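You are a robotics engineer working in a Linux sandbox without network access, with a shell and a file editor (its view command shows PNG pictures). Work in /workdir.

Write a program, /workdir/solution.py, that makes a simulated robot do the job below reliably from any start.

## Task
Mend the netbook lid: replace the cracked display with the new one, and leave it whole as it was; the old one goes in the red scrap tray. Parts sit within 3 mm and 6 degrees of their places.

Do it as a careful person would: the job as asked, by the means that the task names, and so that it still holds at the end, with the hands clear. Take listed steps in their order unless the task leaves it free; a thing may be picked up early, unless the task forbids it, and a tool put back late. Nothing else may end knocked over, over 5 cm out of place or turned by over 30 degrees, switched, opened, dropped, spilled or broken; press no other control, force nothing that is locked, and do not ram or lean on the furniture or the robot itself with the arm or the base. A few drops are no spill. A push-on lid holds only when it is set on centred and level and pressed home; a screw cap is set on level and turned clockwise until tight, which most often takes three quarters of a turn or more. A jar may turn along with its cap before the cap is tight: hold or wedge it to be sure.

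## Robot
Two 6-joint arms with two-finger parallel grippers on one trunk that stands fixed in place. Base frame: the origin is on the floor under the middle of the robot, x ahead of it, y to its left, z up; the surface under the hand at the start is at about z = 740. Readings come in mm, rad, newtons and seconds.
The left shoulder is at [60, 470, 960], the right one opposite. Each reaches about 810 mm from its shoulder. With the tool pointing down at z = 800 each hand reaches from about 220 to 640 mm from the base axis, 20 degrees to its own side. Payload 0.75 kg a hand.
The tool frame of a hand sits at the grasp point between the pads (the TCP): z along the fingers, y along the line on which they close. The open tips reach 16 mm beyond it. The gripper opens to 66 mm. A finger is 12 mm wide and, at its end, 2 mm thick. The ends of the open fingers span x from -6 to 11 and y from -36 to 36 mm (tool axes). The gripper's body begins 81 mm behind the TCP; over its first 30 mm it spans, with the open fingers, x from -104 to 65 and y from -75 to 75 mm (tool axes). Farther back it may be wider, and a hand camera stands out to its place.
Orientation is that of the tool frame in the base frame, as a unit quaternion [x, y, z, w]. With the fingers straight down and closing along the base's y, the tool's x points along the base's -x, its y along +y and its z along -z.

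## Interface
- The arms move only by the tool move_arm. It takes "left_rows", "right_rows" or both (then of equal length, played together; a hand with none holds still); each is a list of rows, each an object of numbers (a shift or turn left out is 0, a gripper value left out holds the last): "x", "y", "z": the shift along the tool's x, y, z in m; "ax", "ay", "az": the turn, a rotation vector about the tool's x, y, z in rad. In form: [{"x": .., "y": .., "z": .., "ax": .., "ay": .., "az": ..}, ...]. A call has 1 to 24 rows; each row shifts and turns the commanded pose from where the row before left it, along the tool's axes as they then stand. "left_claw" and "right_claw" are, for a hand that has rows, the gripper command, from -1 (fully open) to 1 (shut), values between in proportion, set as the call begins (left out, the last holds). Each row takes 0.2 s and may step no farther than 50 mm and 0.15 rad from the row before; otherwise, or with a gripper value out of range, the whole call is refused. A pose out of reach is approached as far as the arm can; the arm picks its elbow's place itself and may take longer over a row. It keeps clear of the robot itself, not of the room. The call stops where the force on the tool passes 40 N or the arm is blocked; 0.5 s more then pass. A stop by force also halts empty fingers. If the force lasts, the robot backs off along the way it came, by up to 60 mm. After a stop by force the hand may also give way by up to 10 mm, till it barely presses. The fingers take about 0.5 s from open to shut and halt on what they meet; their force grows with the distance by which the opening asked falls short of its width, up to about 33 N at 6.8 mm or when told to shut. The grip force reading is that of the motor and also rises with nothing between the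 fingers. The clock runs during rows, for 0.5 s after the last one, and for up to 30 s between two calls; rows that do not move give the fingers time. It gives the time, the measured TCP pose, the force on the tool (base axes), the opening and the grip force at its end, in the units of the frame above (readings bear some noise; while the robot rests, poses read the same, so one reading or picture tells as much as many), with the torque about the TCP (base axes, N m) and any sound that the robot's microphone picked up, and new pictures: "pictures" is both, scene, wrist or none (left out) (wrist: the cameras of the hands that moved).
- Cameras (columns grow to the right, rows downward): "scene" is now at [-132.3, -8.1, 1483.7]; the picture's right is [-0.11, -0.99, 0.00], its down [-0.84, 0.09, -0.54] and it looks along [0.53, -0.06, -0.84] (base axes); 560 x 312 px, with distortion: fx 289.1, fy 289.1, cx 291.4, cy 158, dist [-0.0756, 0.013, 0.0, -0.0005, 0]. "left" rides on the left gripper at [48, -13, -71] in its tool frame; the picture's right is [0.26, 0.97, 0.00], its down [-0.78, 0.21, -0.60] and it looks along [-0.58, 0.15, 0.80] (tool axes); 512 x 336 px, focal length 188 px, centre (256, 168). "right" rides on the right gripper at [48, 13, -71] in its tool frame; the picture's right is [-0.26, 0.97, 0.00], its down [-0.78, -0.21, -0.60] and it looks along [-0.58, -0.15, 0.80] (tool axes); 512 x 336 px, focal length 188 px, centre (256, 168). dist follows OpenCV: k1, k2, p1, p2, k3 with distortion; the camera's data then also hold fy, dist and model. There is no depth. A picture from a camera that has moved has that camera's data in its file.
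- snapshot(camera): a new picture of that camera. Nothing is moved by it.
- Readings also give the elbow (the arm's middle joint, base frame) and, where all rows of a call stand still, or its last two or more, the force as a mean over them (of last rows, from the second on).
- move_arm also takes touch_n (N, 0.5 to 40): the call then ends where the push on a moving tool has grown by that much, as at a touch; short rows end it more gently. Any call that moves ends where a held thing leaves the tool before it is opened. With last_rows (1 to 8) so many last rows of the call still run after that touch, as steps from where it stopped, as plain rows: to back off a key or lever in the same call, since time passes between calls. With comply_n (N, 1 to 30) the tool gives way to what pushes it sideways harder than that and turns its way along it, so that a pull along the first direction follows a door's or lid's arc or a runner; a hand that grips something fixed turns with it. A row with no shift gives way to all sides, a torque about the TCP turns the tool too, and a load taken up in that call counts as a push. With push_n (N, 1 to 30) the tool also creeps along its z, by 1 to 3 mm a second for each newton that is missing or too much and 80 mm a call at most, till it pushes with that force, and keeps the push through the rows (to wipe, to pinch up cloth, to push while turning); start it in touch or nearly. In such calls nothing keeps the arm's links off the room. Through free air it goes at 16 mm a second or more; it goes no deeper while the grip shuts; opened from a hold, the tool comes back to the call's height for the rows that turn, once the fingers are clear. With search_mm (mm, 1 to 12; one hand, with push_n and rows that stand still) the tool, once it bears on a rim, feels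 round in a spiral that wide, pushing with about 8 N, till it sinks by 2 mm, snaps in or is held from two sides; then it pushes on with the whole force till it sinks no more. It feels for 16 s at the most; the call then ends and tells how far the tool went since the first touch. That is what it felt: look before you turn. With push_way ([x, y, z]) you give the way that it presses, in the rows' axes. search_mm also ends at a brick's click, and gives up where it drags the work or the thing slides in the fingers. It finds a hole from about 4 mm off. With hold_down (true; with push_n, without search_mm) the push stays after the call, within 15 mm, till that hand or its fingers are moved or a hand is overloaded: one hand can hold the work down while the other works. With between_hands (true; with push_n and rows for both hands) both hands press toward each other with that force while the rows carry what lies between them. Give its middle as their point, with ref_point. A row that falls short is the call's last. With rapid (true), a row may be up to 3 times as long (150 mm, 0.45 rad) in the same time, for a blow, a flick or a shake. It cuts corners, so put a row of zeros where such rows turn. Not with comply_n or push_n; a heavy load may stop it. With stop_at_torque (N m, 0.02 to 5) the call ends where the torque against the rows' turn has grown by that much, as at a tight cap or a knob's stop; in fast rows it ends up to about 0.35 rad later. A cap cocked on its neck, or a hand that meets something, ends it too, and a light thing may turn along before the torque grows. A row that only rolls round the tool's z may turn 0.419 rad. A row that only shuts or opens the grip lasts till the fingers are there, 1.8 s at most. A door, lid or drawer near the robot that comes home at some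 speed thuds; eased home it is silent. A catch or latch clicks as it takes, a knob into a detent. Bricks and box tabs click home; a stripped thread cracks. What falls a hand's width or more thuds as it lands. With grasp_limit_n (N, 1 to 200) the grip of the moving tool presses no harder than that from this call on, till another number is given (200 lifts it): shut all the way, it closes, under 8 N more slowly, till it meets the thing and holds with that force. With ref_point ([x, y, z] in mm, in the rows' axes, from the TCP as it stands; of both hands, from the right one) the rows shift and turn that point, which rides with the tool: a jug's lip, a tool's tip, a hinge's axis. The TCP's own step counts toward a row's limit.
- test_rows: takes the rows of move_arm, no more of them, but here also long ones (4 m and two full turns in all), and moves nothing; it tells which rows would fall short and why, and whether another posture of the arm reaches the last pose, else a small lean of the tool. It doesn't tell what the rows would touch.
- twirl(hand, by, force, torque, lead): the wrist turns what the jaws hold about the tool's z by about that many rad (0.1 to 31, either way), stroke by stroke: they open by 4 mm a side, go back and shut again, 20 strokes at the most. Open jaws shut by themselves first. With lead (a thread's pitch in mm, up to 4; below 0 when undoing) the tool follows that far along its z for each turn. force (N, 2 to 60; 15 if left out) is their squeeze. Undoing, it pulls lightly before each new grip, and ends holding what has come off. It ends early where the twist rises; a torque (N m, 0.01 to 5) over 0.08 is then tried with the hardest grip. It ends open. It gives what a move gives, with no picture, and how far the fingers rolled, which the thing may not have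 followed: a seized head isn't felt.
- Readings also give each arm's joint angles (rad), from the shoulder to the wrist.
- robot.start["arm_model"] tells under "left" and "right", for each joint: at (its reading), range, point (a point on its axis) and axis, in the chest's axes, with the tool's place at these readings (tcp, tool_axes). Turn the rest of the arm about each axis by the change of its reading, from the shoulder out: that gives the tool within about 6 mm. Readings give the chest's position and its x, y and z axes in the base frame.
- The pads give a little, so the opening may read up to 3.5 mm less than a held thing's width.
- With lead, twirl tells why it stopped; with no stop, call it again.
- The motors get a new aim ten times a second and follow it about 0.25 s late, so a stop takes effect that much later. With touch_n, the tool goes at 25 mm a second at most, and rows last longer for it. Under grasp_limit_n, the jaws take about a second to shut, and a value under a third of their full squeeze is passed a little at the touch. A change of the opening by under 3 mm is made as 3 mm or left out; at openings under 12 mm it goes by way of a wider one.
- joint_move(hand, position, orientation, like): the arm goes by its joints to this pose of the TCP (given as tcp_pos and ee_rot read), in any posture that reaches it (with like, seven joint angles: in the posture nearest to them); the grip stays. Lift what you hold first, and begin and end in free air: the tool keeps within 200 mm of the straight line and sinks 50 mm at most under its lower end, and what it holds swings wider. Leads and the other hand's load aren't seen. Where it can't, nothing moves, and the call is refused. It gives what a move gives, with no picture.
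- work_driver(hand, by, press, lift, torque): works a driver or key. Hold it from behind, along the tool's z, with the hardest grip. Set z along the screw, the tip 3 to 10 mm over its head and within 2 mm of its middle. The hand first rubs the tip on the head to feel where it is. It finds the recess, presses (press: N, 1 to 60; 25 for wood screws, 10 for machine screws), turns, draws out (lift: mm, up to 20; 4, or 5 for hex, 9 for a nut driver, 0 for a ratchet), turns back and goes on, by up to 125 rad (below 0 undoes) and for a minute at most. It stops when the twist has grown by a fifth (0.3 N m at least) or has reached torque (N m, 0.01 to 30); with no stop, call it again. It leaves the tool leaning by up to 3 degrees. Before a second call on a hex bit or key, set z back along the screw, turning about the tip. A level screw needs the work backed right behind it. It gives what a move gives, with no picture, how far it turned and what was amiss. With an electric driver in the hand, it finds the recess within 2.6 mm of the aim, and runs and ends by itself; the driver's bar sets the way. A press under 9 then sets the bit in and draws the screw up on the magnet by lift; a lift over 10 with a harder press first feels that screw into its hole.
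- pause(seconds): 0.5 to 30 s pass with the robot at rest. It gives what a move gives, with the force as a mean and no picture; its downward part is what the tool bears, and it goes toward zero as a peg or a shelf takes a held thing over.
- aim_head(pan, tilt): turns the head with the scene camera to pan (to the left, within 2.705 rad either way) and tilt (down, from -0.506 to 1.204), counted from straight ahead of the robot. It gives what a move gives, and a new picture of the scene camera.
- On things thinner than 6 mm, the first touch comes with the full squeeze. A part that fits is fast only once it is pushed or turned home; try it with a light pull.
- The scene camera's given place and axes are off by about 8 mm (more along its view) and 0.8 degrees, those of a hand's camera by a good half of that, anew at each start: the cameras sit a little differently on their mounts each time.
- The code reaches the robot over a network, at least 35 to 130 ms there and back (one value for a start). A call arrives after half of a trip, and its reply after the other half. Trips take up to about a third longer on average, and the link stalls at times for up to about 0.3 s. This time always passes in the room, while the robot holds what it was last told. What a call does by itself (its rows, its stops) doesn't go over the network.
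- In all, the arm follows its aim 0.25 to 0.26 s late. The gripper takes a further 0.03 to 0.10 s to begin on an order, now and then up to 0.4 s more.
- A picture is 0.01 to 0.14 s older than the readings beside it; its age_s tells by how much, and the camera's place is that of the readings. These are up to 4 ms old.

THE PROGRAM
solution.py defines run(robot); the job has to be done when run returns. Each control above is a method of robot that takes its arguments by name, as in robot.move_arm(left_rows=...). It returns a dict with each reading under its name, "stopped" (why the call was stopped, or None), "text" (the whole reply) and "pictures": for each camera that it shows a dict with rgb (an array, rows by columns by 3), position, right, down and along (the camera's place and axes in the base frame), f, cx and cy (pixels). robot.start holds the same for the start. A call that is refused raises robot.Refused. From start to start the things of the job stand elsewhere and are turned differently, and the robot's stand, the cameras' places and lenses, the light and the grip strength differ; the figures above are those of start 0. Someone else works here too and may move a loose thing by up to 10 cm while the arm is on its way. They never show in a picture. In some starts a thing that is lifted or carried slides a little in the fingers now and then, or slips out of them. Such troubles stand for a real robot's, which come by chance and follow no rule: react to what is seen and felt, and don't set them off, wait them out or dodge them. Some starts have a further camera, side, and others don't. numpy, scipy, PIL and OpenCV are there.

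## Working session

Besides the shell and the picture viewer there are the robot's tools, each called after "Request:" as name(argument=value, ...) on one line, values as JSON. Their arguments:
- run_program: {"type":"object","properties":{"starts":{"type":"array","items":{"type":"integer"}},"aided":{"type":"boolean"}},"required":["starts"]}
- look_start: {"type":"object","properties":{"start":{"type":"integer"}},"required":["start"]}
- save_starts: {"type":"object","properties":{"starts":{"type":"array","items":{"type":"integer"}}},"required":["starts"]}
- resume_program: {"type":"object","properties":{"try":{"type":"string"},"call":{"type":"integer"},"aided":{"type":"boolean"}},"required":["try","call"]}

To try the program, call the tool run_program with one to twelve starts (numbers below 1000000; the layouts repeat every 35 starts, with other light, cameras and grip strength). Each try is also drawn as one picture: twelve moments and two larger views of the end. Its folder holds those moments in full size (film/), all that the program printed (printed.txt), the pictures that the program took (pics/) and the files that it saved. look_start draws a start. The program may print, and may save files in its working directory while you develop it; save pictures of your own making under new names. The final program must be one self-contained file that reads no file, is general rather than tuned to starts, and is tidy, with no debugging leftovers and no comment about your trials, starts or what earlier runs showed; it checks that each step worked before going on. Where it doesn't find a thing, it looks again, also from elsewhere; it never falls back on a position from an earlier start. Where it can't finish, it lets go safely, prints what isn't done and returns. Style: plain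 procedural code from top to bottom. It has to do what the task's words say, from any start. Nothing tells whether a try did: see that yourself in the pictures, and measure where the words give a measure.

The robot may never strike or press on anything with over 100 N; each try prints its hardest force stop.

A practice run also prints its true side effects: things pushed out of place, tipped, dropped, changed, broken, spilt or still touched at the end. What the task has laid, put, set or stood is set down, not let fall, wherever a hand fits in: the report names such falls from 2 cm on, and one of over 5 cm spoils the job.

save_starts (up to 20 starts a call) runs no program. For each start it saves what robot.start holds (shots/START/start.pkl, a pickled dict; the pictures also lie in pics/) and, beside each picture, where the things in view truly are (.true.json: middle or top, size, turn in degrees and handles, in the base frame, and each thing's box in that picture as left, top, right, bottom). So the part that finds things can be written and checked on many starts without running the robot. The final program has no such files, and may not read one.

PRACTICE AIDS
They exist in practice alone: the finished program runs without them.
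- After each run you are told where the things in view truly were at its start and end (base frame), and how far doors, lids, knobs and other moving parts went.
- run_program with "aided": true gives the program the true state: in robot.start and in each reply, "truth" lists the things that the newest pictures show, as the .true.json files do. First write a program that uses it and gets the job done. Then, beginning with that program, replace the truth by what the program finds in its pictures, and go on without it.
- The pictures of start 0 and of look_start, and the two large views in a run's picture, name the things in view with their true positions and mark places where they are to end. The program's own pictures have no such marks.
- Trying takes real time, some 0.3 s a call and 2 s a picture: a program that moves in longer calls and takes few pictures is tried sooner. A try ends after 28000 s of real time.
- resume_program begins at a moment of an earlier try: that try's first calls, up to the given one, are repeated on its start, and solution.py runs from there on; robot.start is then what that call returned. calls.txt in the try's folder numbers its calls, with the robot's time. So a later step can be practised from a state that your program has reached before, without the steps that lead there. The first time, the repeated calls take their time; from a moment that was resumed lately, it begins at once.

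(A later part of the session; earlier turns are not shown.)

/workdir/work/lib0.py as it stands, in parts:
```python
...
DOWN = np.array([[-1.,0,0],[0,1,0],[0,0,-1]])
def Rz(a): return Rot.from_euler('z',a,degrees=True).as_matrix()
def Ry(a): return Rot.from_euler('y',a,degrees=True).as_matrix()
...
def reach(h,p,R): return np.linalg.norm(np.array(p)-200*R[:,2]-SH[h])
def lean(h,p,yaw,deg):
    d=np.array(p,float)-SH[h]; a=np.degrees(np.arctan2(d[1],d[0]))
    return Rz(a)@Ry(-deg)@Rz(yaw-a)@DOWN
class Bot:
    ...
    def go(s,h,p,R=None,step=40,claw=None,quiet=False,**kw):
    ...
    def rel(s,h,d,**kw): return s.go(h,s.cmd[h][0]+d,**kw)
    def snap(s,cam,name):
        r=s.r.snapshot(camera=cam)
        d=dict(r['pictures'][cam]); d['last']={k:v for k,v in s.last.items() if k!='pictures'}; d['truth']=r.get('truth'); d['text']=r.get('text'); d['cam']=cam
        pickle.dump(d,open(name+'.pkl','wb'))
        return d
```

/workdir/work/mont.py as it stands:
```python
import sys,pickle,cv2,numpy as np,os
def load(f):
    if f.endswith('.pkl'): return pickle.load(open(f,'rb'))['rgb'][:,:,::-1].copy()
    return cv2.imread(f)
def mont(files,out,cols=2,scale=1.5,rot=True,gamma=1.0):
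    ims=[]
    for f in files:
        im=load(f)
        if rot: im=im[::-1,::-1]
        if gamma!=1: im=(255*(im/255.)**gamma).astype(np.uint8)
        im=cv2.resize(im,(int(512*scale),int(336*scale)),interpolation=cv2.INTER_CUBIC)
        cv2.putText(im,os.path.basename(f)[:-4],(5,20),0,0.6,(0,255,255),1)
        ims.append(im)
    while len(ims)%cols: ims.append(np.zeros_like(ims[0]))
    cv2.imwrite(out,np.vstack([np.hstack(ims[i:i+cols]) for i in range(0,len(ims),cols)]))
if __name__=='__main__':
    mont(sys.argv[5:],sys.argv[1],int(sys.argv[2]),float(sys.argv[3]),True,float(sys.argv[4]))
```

```bash
cd /workdir; head -48 runs/005_start0/printed.txt; R=runs/005_start0; python3 work/mont.py work/a.png 2 1.6 1 $R/leaf?.pkl
```

```text
r [ 330. -330. 1000.] err [-1.8  2.4  1.1] [ 0.5  0.5 -0.1] F [3.7, 2.6, 1.0] gap 66.1 0.1
l [640. 130. 950.] err [-4.   1.5 -2.3] [0.  1.1 0.5] F [-8.5, 6.0, -1.6] gap 66.1 0.1
FAR 655.1229075812018
l [660.  40. 930.] err [-17.4  71.2  14.2] [-0.3  0.8  0.5] F [-3.4, 2.8, 0.0] gap 66.1 0.0
l [610. 130. 870.] err [-20.2  71.2   5.5] [-0.   1.6  0.5] F [6.6, -2.9, -1.6] gap 66.1 0.1
FAR 621.1215657001542
l [640.  50. 850.] err [-19.8  70.8  13.3] [-0.1  0.8  0.2] F [-6.8, 5.5, -0.4] gap 66.1 0.1
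l [420. 120. 850.] err [-13.   71.8   9.6] [-0.1  0.6  0. ] F [4.2, -2.9, -1.6] gap 66.1 0.0
l [396.  92. 810.] err [-13.8  69.3  21.2] [-0.8  0.   0.1] F [0.5, 0.7, 2.4] gap 66.1 0.1
l [397.5  92.  810. ] err [-15.9  69.5  19.4] [-0.7  0.1  0.1] F [-0.8, 1.7, 1.7] gap 66.1 0.1
l [399.  92. 810.] err [-17.6  69.8  17.5] [-0.6  0.3  0.1] F [-2.9, 2.8, 1.2] gap 66.1 0.1
l [400.5  92.  810. ] err [-19.3  69.9  17.2] [-0.3  0.3  0.1] F [-4.0, 3.2, 0.1] gap 66.1 0.2
l [402.  92. 810.] err [-19.1  68.5  17.2] [-0.3  0.3  0.1] F [-4.8, 3.6, 0.1] gap 66.1 0.0
l [403.5  92.  810. ] err [-20.1  68.   17.4] [-0.3  0.3  0. ] F [-4.3, 3.0, 0.6] gap 66.1 0.1
l [405.  92. 810.] err [-19.3  68.6  17.1] [-0.3  0.3  0. ] F [-3.8, 4.0, 0.0] gap 66.1 0.0
l [403.5  92.  810. ] err [-17.5  68.5  17.1] [-0.5  0.3  0. ] F [-0.3, -1.3, 0.6] gap 66.1 0.0
l [402.  92. 810.] err [-15.8  68.3  17.1] [-0.5  0.3  0. ] F [1.8, -0.8, 0.4] gap 66.1 0.0
l [400.5  92.  810. ] err [-15.5  69.   15.8] [-0.3  0.5  0. ] F [1.9, -1.7, -0.4] gap 66.1 0.1
l [399.  92. 810.] err [-14.3  69.1  15.6] [-0.5  0.5  0.2] F [2.9, -1.6, -0.6] gap 66.1 0.0
l [397.5  92.  810. ] err [-14.1  70.1  14.4] [-0.3  0.6  0.3] F [2.9, -2.7, -0.1] gap 66.1 0.0
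l [396.  92. 810.] err [-14.3  70.4  13.2] [-0.2  0.7  0.3] F [3.1, -2.0, -1.3] gap 66.1 0.0
l [396.   93.5 810. ] err [-14.7  69.2  12.6] [-0.2  0.7  0.3] F [3.9, -2.8, -1.3] gap 66.1 0.0
l [396.  95. 810.] err [-15.9  69.   11. ] [0.  0.9 0.3] F [3.4, -2.8, -1.1] gap 66.1 0.0
l [396.   96.5 810. ] err [-17.   68.7   9.8] [0.1 0.9 0.2] F [3.8, -4.9, -1.6] gap 66.1 0.0
l [396.  98. 810.] err [-18.5  68.6  10.8] [0.1 0.9 0.1] F [4.0, -4.6, -1.3] gap 66.1 0.1
l [396.   99.5 810. ] err [-18.2  67.8  10.5] [0.1 1.  0. ] F [3.8, -4.4, -2.0] gap 66.1 0.1
l [396. 101. 810.] err [-19.4  67.5  10. ] [0.1 1.  0. ] F [3.3, -4.2, -1.8] gap 66.1 0.1
l [396.   99.5 810. ] err [-19.4  69.1  10.1] [0.1 1.  0. ] F [0.8, -1.8, -2.2] gap 66.1 0.2
l [396.  98. 810.] err [-19.4  70.7  10.2] [0.1 1.  0. ] F [-0.7, -0.6, -2.2] gap 66.1 0.1
l [396.   96.5 810. ] err [-19.1  71.9  11.1] [0.1 1.  0. ] F [-2.3, 1.0, -1.4] gap 66.1 0.1
l [396.  95. 810.] err [-18.7  72.7  12. ] [0.  0.9 0.1] F [-1.5, 1.6, -1.8] gap 66.1 0.0
l [396.   93.5 810. ] err [-17.3  73.1  13. ] [-0.1  0.8  0.1] F [-2.3, 2.4, -1.2] gap 66.1 0.0
l [396.  92. 810.] err [-16.7  72.1  15. ] [-0.3  0.6  0.3] F [-3.3, 3.7, 0.9] gap 66.1 0.0
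l [396.   92.  811.5] err [-16.9  72.1  13.6] [-0.2  0.6  0.3] F [-1.3, 2.7, -0.2] gap 66.1 0.1
l [396.  92. 813.] err [-17.6  72.7  12.2] [0.  0.8 0.2] F [-1.3, 2.1, -0.9] gap 66.1 0.1
l [396.   92.  814.5] err [-18.2  73.5  10.9] [0.2 1.  0.2] F [-1.1, 0.7, -1.1] gap 66.1 0.1
l [396.  92. 816.] err [-18.3  73.4   9.9] [0.2 1.1 0.2] F [-1.1, 0.7, -1.2] gap 66.1 0.1
l [396.   92.  817.5] err [-18.6  73.5   8.7] [0.3 1.1 0.2] F [-0.7, 1.6, -2.2] gap 66.1 0.0
l [396.  92. 819.] err [-17.9  73.1   8.4] [0.3 1.1 0.2] F [0.1, 1.0, -2.4] gap 66.1 0.1
l [396.   92.  817.5] err [-17.8  73.   10.2] [0.3 1.1 0.2] F [0.0, -0.4, -2.1] gap 66.1 0.0
l [396.  92. 816.] err [-17.1  72.4  11.5] [0.1 1.  0.2] F [-0.1, 1.2, -0.1] gap 66.1 0.1
l [396.   92.  814.5] err [-16.6  71.9  13.1] [0.  0.8 0.2] F [0.0, -0.5, -0.6] gap 66.1 0.1
l [396.  92. 813.] err [-15.8  70.8  14.9] [-0.3  0.6  0.2] F [0.3, 0.5, 0.7] gap 66.1 0.0
l [396.   92.  811.5] err [-15.7  70.7  16.4] [-0.3  0.6  0.2] F [-0.9, 1.6, 1.5] gap 66.1 0.0
l [396.  92. 810.] err [-15.4  70.3  17.8] [-0.5  0.5  0.2] F [-1.0, 0.7, 1.0] gap 66.1 0.1
[380.6 162.3 827.7]
[380.7 162.1 827.6]
[380.6 162.  827.6]
```

View /workdir/work/a.png

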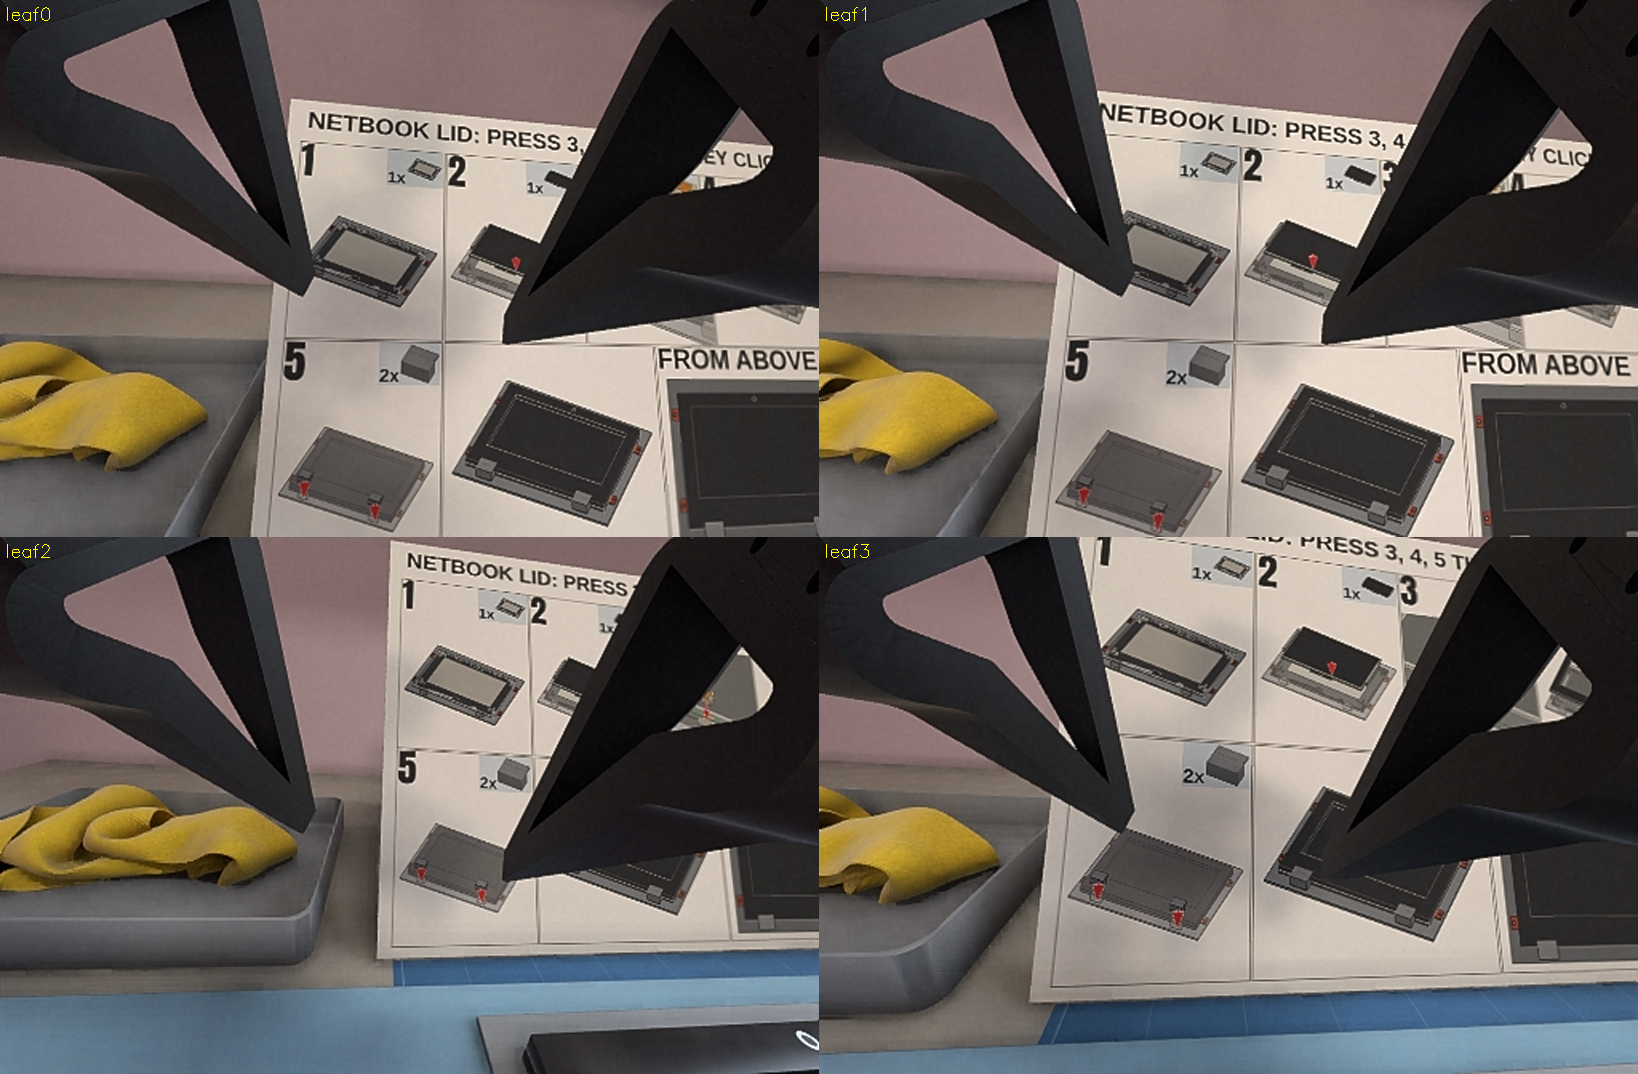

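```bash
cd /workdir; R=runs/005_start0; python3 work/mont.py work/a.png 3 1.15 0.75 $R/lid[0-3].pkl $R/lid[5-7].pkl $R/claw0.pkl $R/claw1.pkl
```

```text
(no output)
```

View /workdir/work/a.png

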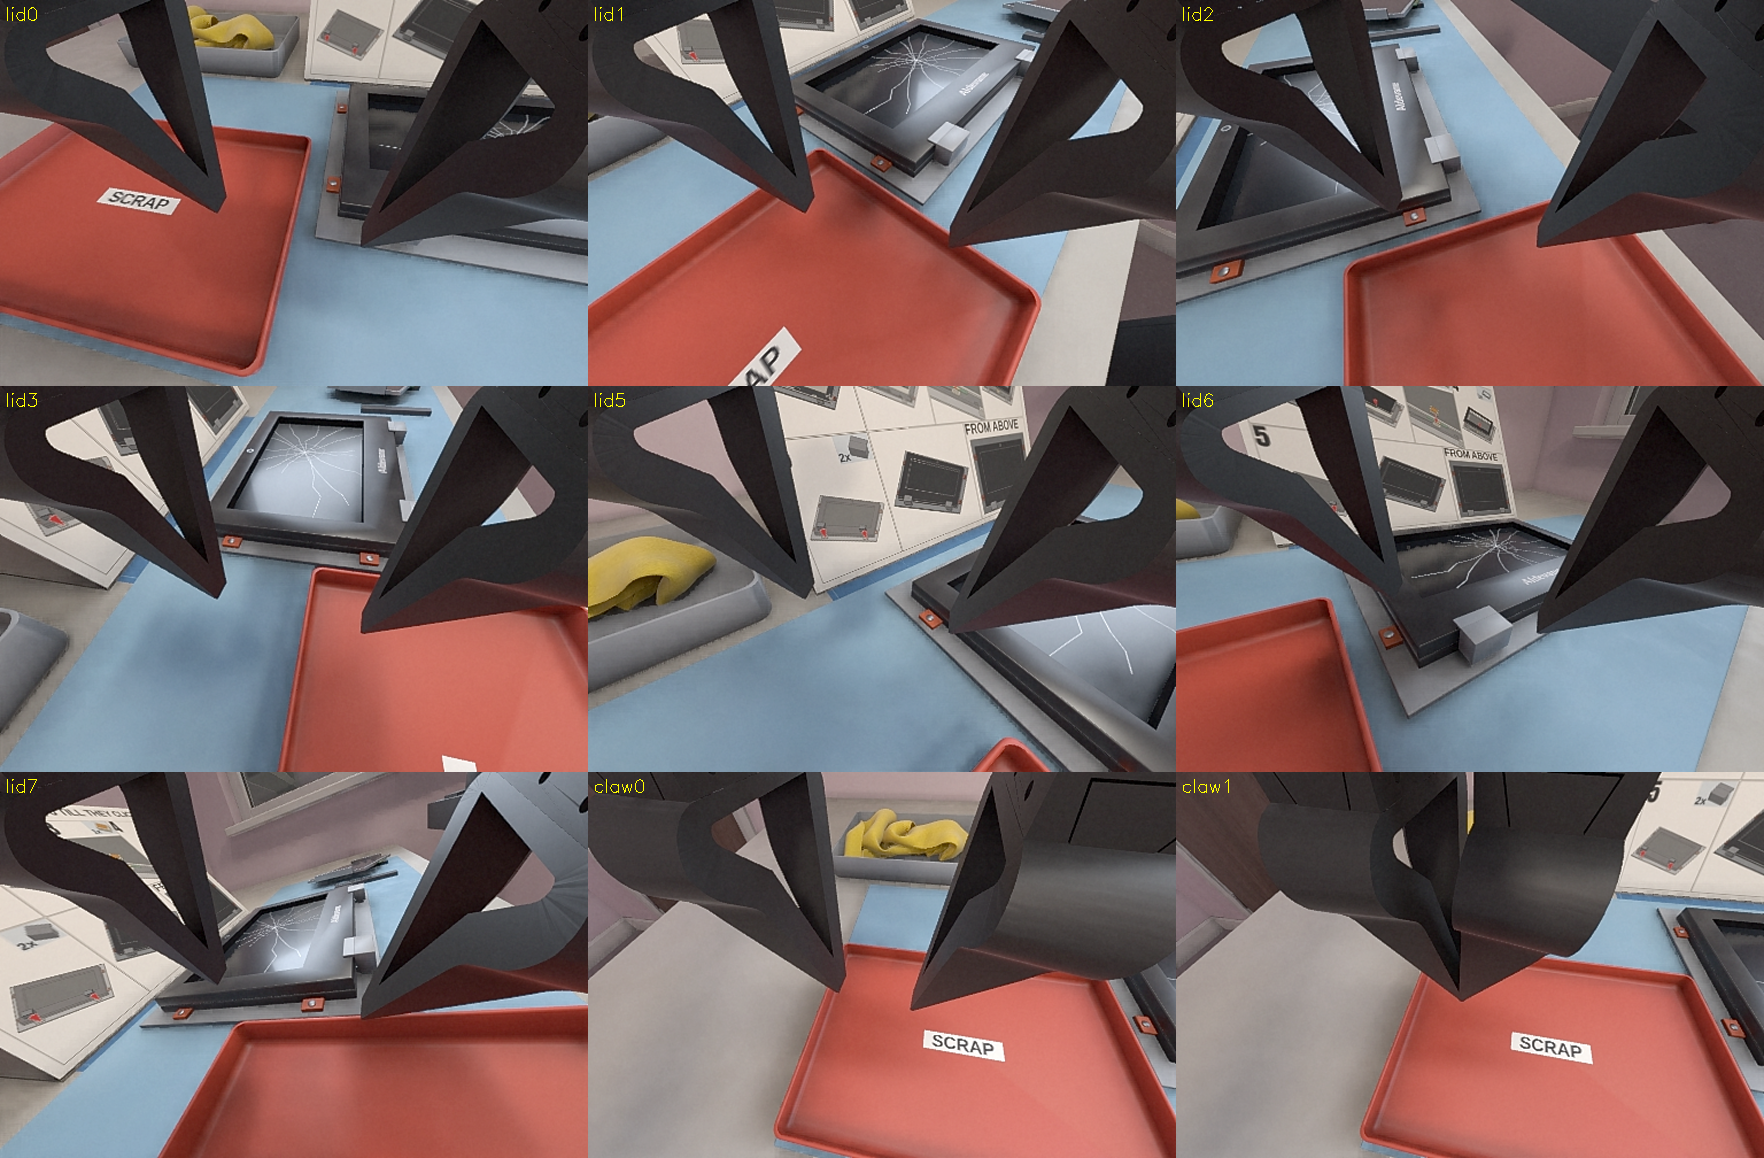

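```bash
cd /workdir; cat > work/crop.py <<'EOF'
import sys,pickle,cv2,numpy as np
# crop.py out file x0 y0 x1 y1 scale gamma ... ; coordinates in the 180-degree-turned picture
def crop(f,x0,y0,x1,y1,s,g=0.7,grid=True):
    im=pickle.load(open(f,'rb'))['rgb'][::-1,::-1,::-1] if f.endswith('pkl') else cv2.imread(f)[::-1,::-1]
    im=(255*(im/255.)**g).astype(np.uint8)
    c=cv2.resize(im[y0:y1,x0:x1],None,fx=s,fy=s,interpolation=cv2.INTER_CUBIC)
    if grid:
        for x in range((x0+19)//20*20,x1,20): cv2.line(c,(int((x-x0+.5)*s),0),(int((x-x0+.5)*s),6),(0,255,255),1); cv2.putText(c,str(x),(int((x-x0)*s)-8,18),0,0.35,(0,255,255),1)
        for y in range((y0+19)//20*20,y1,20): cv2.line(c,(0,int((y-y0+.5)*s)),(6,int((y-y0+.5)*s)),(0,255,255),1); cv2.putText(c,str(y),(8,int((y-y0+.5)*s)+4),0,0.35,(0,255,255),1)
    return c
def tile(cs,cols):
    H=max(c.shape[0] for c in cs);W=max(c.shape[1] for c in cs)
    cs=[cv2.copyMakeBorder(c,0,H-c.shape[0],0,W-c.shape[1],0) for c in cs]
    while len(cs)%cols: cs.append(np.zeros_like(cs[0]))
    return np.vstack([np.hstack(cs[i:i+cols]) for i in range(0,len(cs),cols)])
EOF
cd work; python3 -c "
from crop import *
R='../runs/005_start0/'
cv2.imwrite('a.png',tile([crop(R+'lid6.pkl',150,160,330,300,4.2,0.55),crop(R+'lid7.pkl',120,90,340,230,3.5,0.55)],2))
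"
```

```text
(no output)
```

View /workdir/work/a.png

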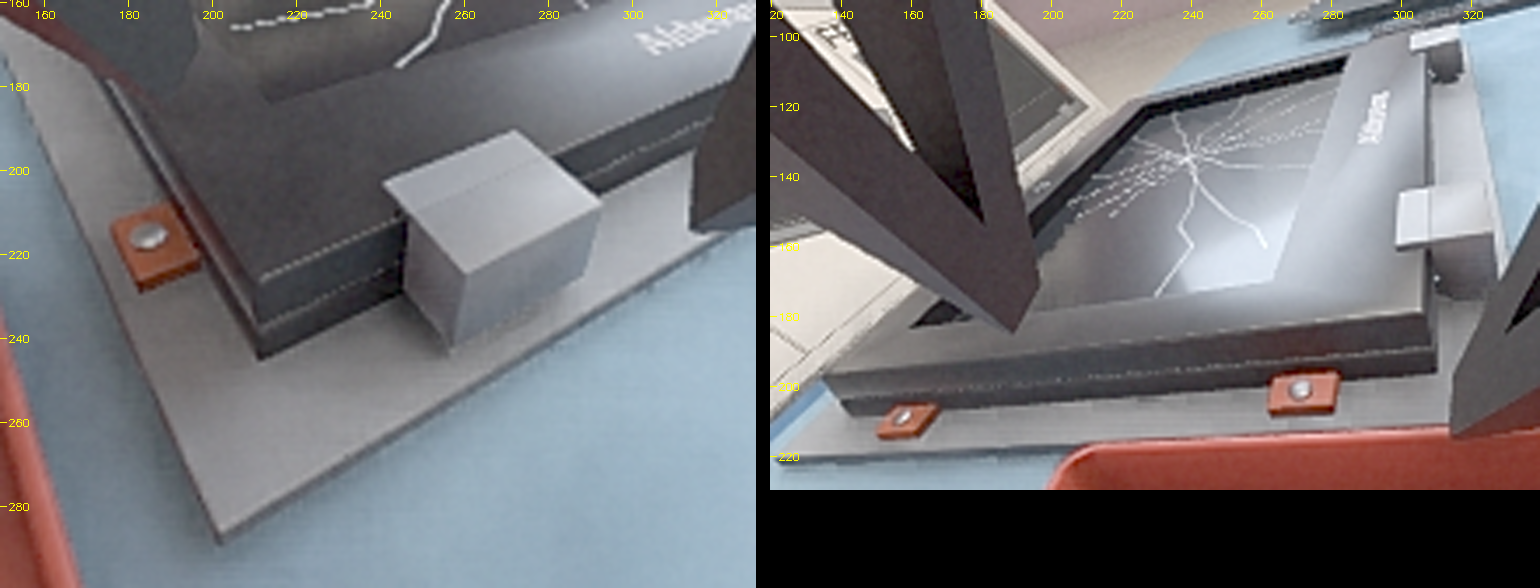

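```bash
cd /workdir; python3 -c "
import pickle, numpy as np, cv2
from scipy.spatial.transform import Rotation as Rot
ims=[]
for s in range(35):
    d=pickle.load(open(f'shots/{s}/start.pkl','rb'))
    o=[]
    for h in ('left','right'):
        p=d['pictures'][h]; R=Rot.from_quat(d[h+'_ee_rot']).as_matrix()
        o.append((p['rgb'].shape[:2],p['f'],p['cx'],p['cy'],p.get('dist'),np.round(R.T@(p['position']-d[h+'_tcp_pos']),1).tolist()))
        if s<10: ims.append(cv2.resize(p['rgb'][::-1,::-1,::-1],None,fx=0.7,fy=0.7,interpolation=cv2.INTER_AREA))
    if s<8 or s%5==0: print(s,o)
p=d['pictures']['right'];print(R.T@p['right'],R.T@p['down'],R.T@p['along'])
cv2.imwrite('work/a.png',np.vstack([np.hstack(ims[i:i+4]) for i in range(0,20,4)]))
"
```

```text
0 [((336, 512), 188.2, 256.0, 168.0, None, [48.6, -12.4, -71.7]), ((336, 512), 188.2, 256.0, 168.0, None, [48.5, 13.2, -72.0])]
1 [((336, 512), 188.2, 256.0, 168.0, None, [48.6, -12.6, -71.0]), ((336, 512), 188.2, 256.0, 168.0, None, [48.6, 12.4, -71.7])]
2 [((336, 512), 188.2, 256.0, 168.0, None, [48.5, -12.1, -71.1]), ((336, 512), 188.2, 256.0, 168.0, None, [48.5, 13.5, -71.7])]
3 [((336, 512), 188.2, 256.0, 168.0, None, [48.1, -12.3, -71.0]), ((336, 512), 188.2, 256.0, 168.0, None, [48.2, 13.6, -71.4])]
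4 [((336, 512), 188.2, 256.0, 168.0, None, [48.6, -13.0, -71.1]), ((336, 512), 188.2, 256.0, 168.0, None, [48.9, 12.1, -71.8])]
5 [((336, 512), 188.2, 256.0, 168.0, None, [47.2, -12.7, -71.4]), ((336, 512), 188.2, 256.0, 168.0, None, [47.1, 12.5, -71.7])]
6 [((336, 512), 188.2, 256.0, 168.0, None, [47.9, -12.9, -71.3]), ((336, 512), 188.2, 256.0, 168.0, None, [47.5, 12.4, -71.1])]
7 [((336, 512), 188.2, 256.0, 168.0, None, [48.0, -13.3, -71.2]), ((336, 512), 188.2, 256.0, 168.0, None, [47.8, 12.1, -71.3])]
10 [((336, 512), 188.2, 256.0, 168.0, None, [47.7, -12.5, -71.2]), ((336, 512), 188.2, 256.0, 168.0, None, [47.1, 12.8, -71.9])]
15 [((336, 512), 188.2, 256.0, 168.0, None, [48.2, -12.2, -71.4]), ((336, 512), 188.2, 256.0, 168.0, None, [47.9, 13.7, -71.8])]
20 [((336, 512), 188.2, 256.0, 168.0, None, [47.2, -12.8, -71.4]), ((336, 512), 188.2, 256.0, 168.0, None, [47.2, 12.5, -71.4])]
25 [((336, 512), 188.2, 256.0, 168.0, None, [48.3, -12.7, -70.8]), ((336, 512), 188.2, 256.0, 168.0, None, [48.2, 13.0, -71.6])]
30 [((336, 512), 188.2, 256.0, 168.0, None, [47.7, -13.2, -71.4]), ((336, 512), 188.2, 256.0, 168.0, None, [47.7, 11.5, -71.8])]
[-2.58194682e-01  9.66121997e-01 -3.51738747e-04] [-0.77529709 -0.2074034  -0.59660025] [-0.57633785 -0.15369968  0.80254973]
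```

View /workdir/work/a.png

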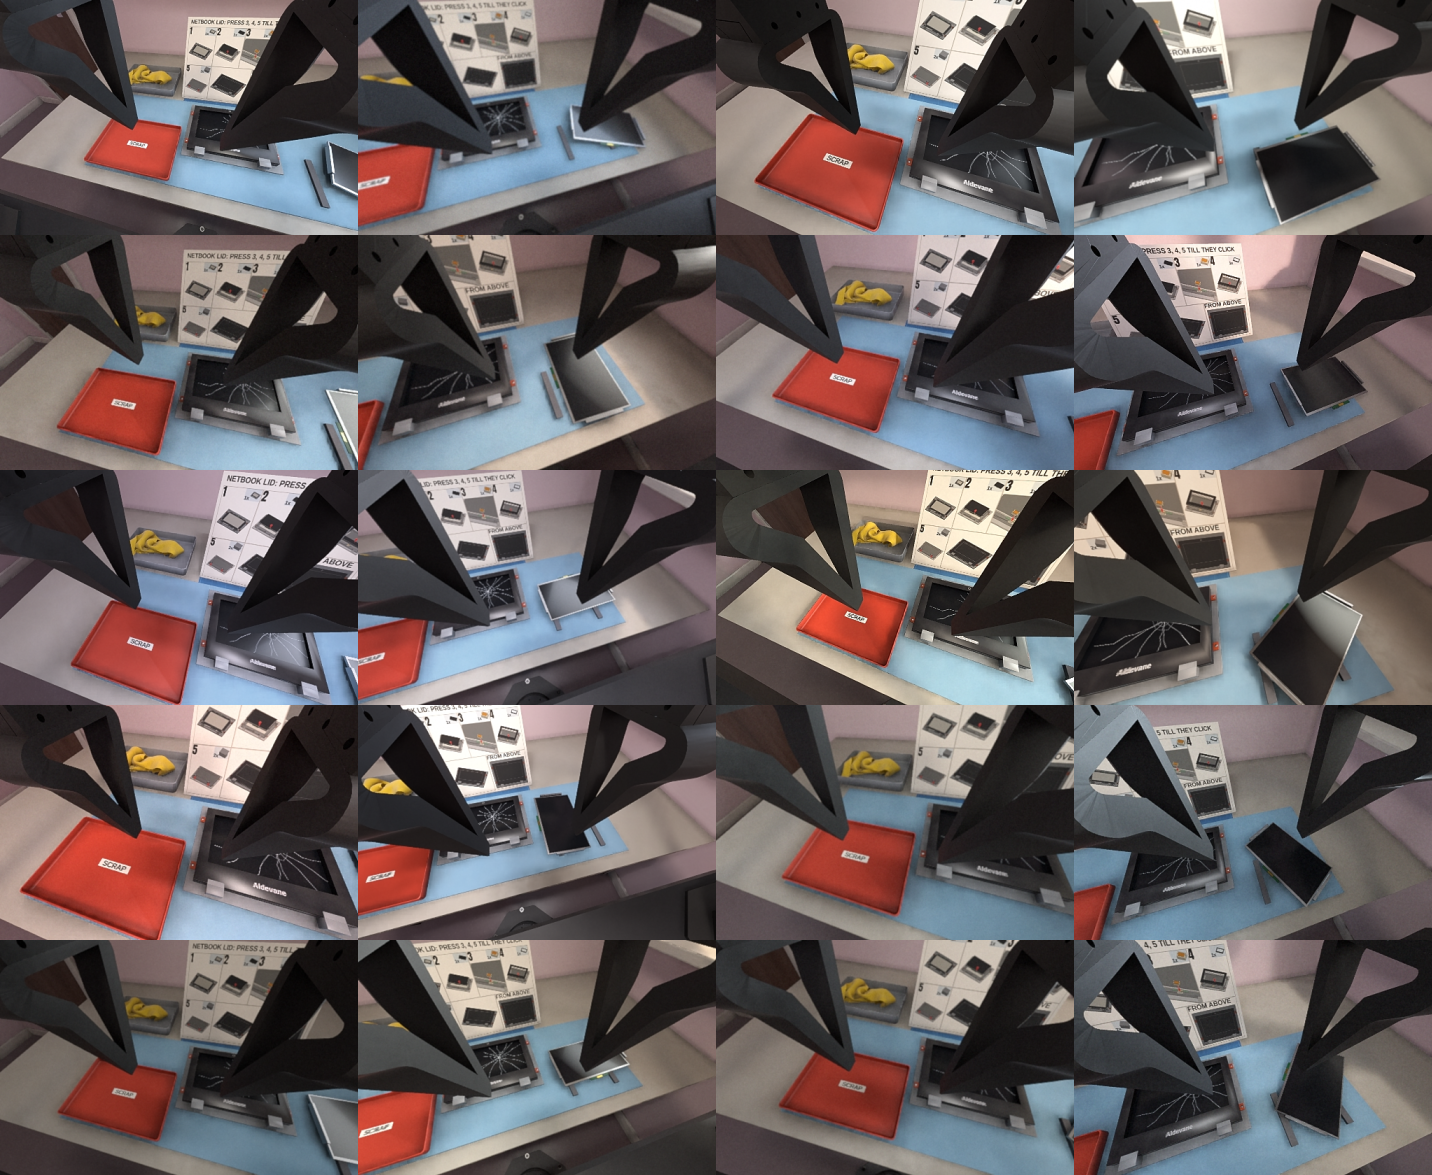

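```bash
cd /workdir/work; cat > vis.py <<'EOF'
import numpy as np, cv2, pickle
from scipy.spatial.transform import Rotation as Rot
from scipy.ndimage import map_coordinates
F,CX,CY=188.2,255.5,167.5
def T(R=np.eye(3),p=(0,0,0)):
    M=np.eye(4); M[:3,:3]=R; M[:3,3]=p; return M
def inv(M): return T(M[:3,:3].T,-M[:3,:3].T@M[:3,3])
def X(M,P): return np.asarray(P,float)@M[:3,:3].T+M[:3,3]
def exp(v): return T(Rot.from_rotvec(v[3:]).as_matrix(),v[:3])
def log(M): return np.r_[M[:3,3],Rot.from_matrix(M[:3,:3]).as_rotvec()]
def logd(M): return np.r_[M[:3,3],Rot.from_matrix(M[:3,:3]).as_rotvec(degrees=True)]
def campose(d):
    R=np.array([d['right'],d['down'],d['along']]).T
    return T(Rot.from_matrix(R).as_matrix(),d['position'])
def proj(C,P,f=None):
    Q=X(inv(C),P); z=np.maximum(Q[:,2:],1e-3)
    return Q[:,:2]/z*(f or F)+[CX,CY],Q[:,2]
def load(f): return pickle.load(open(f,'rb'))
def box_edges(b,which='all'):
    x0,x1,y0,y1,z0,z1=b; E=[]
    ring=lambda z:[((x0,y0,z),(x0,y1,z)),((x1,y0,z),(x1,y1,z)),((x0,y0,z),(x1,y0,z)),((x0,y1,z),(x1,y1,z))]
    if 't' in which or which=='all': E+=ring(z1)
    if 'b' in which or which=='all': E+=ring(z0)
    if 'v' in which or which=='all': E+=[((x,y,z0),(x,y,z1)) for x in (x0,x1) for y in (y0,y1)]
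    return E
def hidden(eye,P,boxes,eps=0.15):
    B=np.array(boxes,float); lo=B[:,0::2]+eps; hi=B[:,1::2]-eps
    D=(eye-P); D[np.abs(D)<1e-9]=1e-9
    t0=(lo[None]-P[:,None])/D[:,None]; t1=(hi[None]-P[:,None])/D[:,None]
    a=np.minimum(t0,t1).max(2); b=np.maximum(t0,t1).min(2)
    return ((a<b)&(b>0)&(a<1)).any(1)
def draw(rgb,C,E,boxes=None,scale=2,gamma=0.7,col=(0,255,0),im=None,step=2):
    if im is None:
        im=(255*(rgb[:,:,::-1]/255.)**gamma).astype(np.uint8)
        im=cv2.resize(im,None,fx=scale,fy=scale,interpolation=cv2.INTER_CUBIC)
    for a,b in E:
        a=np.array(a,float);b=np.array(b,float)
        n=max(2,int(np.linalg.norm(b-a)/step)); P=a+(b-a)*np.linspace(0,1,n)[:,None]
        uv,z=proj(C,P); ok=z>5
        if boxes is not None: ok&=~hidden(C[:3,3],P,boxes)
        for u in uv[ok]:
            u=(u+.5)*scale
            if 0<=u[0]<im.shape[1] and 0<=u[1]<im.shape[0]: im[int(u[1]),int(u[0])]=col
    return im
def flip(im): return im[::-1,::-1].copy()
EOF
cat > model.py <<'EOF'
from vis import *
P0=dict(px0=-113,px1=113,py=148,pz=749,sx0=-94,sx1=94,sy=134,sz=759,bx=93,by=133,bz=769.5,wx0=-58,wx1=76,wy=111,
 cxa=-56,cxb=56,cl=8,cy0=135,cy1=147,cz=753,hx0=-109,hx1=-85,hy=92,hw=15,hz=772,hz0=755,
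 tx=-107,ty=300,ta=91,tb=136,tz=767,kx0=-205,kx1=135,ky=440,kz=745,gz=759)
def model(p,covers=True,bezel=True):
    g=type('g',(),p); E={};B=[]
    plate=(g.px0,g.px1,-g.py,g.py,g.kz,g.pz); B.append(plate); E['plate']=box_edges(plate,'tb')
    shell=(g.sx0,g.sx1,-g.sy,g.sy,g.pz,g.sz); B.append(shell); E['shell']=box_edges(shell,'bv')
    if bezel:
        B+=[(-g.bx,g.wx0,-g.by,g.by,g.sz,g.bz),(g.wx1,g.bx,-g.by,g.by,g.sz,g.bz),(-g.bx,g.bx,g.wy,g.by,g.sz,g.bz),(-g.bx,g.bx,-g.by,-g.wy,g.sz,g.bz)]
        E['bezel']=box_edges((-g.bx,g.bx,-g.by,g.by,g.sz,g.bz),'tv'); E['win']=box_edges((g.wx0,g.wx1,-g.wy,g.wy,g.sz,g.bz),'t')
    E['clamp']=[];E['cover']=[]
    for s in (1,-1):
        for x in (g.cxa,g.cxb):
            b=(x-g.cl,x+g.cl,*sorted((s*g.cy0,s*g.cy1)),g.pz,g.cz); B.append(b); E['clamp']+=box_edges(b,'tb')
        if covers:
            b=(g.hx0,g.hx1,s*g.hy-g.hw,s*g.hy+g.hw,g.bz,g.hz); B.append(b); E['cover']+=box_edges(b,'t')
            b=(g.hx0,-g.bx,s*g.hy-g.hw,s*g.hy+g.hw,g.hz0,g.hz); B.append(b); E['cover']+=box_edges(b,'v')[:2]
    b=(g.tx-g.ta,g.tx+g.ta,g.ty-g.tb,g.ty+g.tb,g.kz,g.tz); B.append((b[0]+2,b[1]-2,b[2]+2,b[3]-2,b[4],b[5]))
    E['tray']=[(np.array(a)+(np.array(c)-a)*.06,np.array(c)+(np.array(a)-c)*.06) for a,c in box_edges(b,'t')]
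    E['board']=box_edges((g.kx0,g.kx1,-g.ky,g.ky,740,g.kz),'t')
    return E,B
EOF
python3 -c "
from model import *
from crop import tile
E,B=model(P0); E=sum(E.values(),[])
ims=[]
for f in ['005_start0/lid1','005_start0/lid6','004_start0/lid0','004_start0/lid4']:
    d=load('../runs/'+f+'.pkl'); C=T(p=(-493,0,0))@campose(d)
    ims.append(flip(draw(d['rgb'],C,E,B,scale=1.5)))
cv2.imwrite('a.png',tile(ims,2))
"
```

```text
(no output)
```

View /workdir/work/a.png

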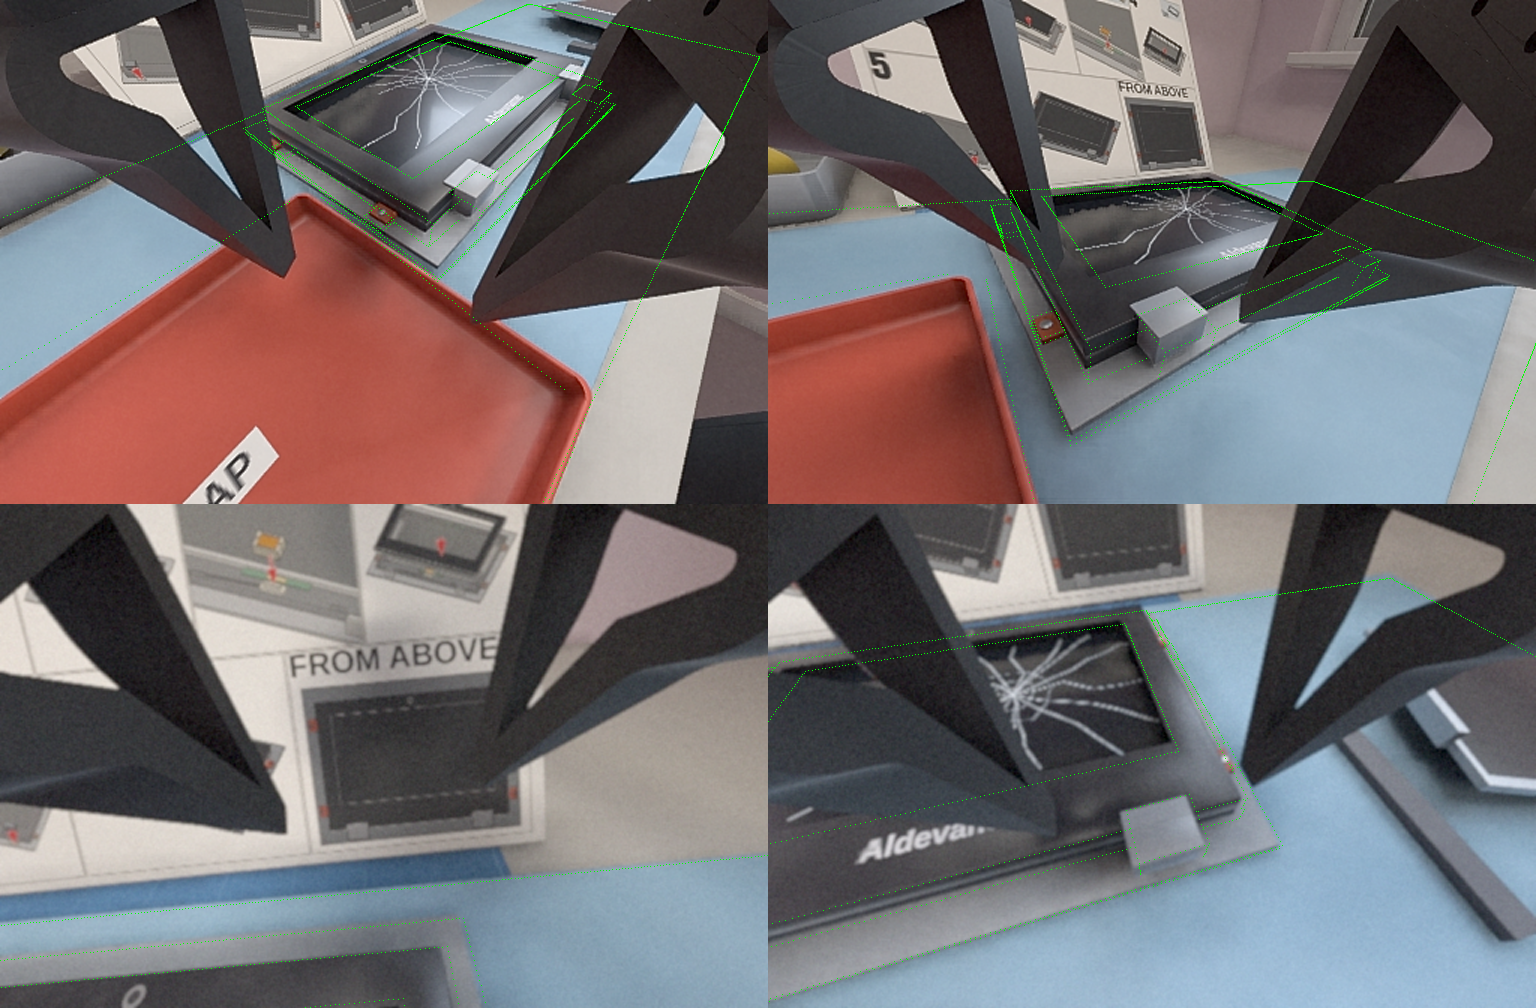

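```bash
cd /workdir; cat work/lib0.py > solution.py; cat >> solution.py <<'EOF'
def run(robot):
    b=Bot(robot)
    T={t['name']:t for t in robot.start['truth']}
    L=np.array(T['netbook lid']['centre']); L[2]=0
    pickle.dump({k:v for k,v in robot.start.items() if k!='pictures'},open('start.pkl','wb'))
    b.go('right',[330,-400,1000],DOWN,quiet=True); b.go('left',[330,400,1000],DOWN,quiet=True)
    rng=np.random.default_rng(int(abs(robot.start['left_tcp_pos'][0])*10))
    for h,s in (('left',1),('right',-1)):
        p=L+[-160,s*(520 if s>0 else 560),860]
        p[1]=s*min(abs(p[1]),640)
        b.go(h,p+[0,0,60],Rz(s*60)@DOWN,quiet=True); b.go(h,p+[0,0,-20],Rz(s*60)@Ry(15)@DOWN,quiet=True)
        for c in (-1,-0.5,0,0.5,1):
            b.rel(h,np.zeros(3),claw=c,quiet=True); b.rel(h,np.zeros(3),quiet=True); b.snap(h,f'{h}_claw{c}')
        b.go(h,L+[-130,s*250,900],DOWN,claw=-1,quiet=True)
        i=0
        while i<12:
            p=L+[rng.uniform(-150,20),s*rng.uniform(20,170),rng.uniform(815,900)]
            R=lean(h,p,-s*rng.uniform(-10,100),rng.uniform(0,20))
            if reach(h,p,R)>590: continue
            b.go(h,p,R,quiet=True); b.snap(h,f'{h}_lid{i:02d}'); b.log.append((h,p,R,{k:v for k,v in b.last.items() if k!='pictures'})); i+=1
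        b.go(h,[330,s*400,1000],DOWN,quiet=True)
    pickle.dump(b.log,open('log.pkl','wb'))
EOF
```

```text
(no output)
```

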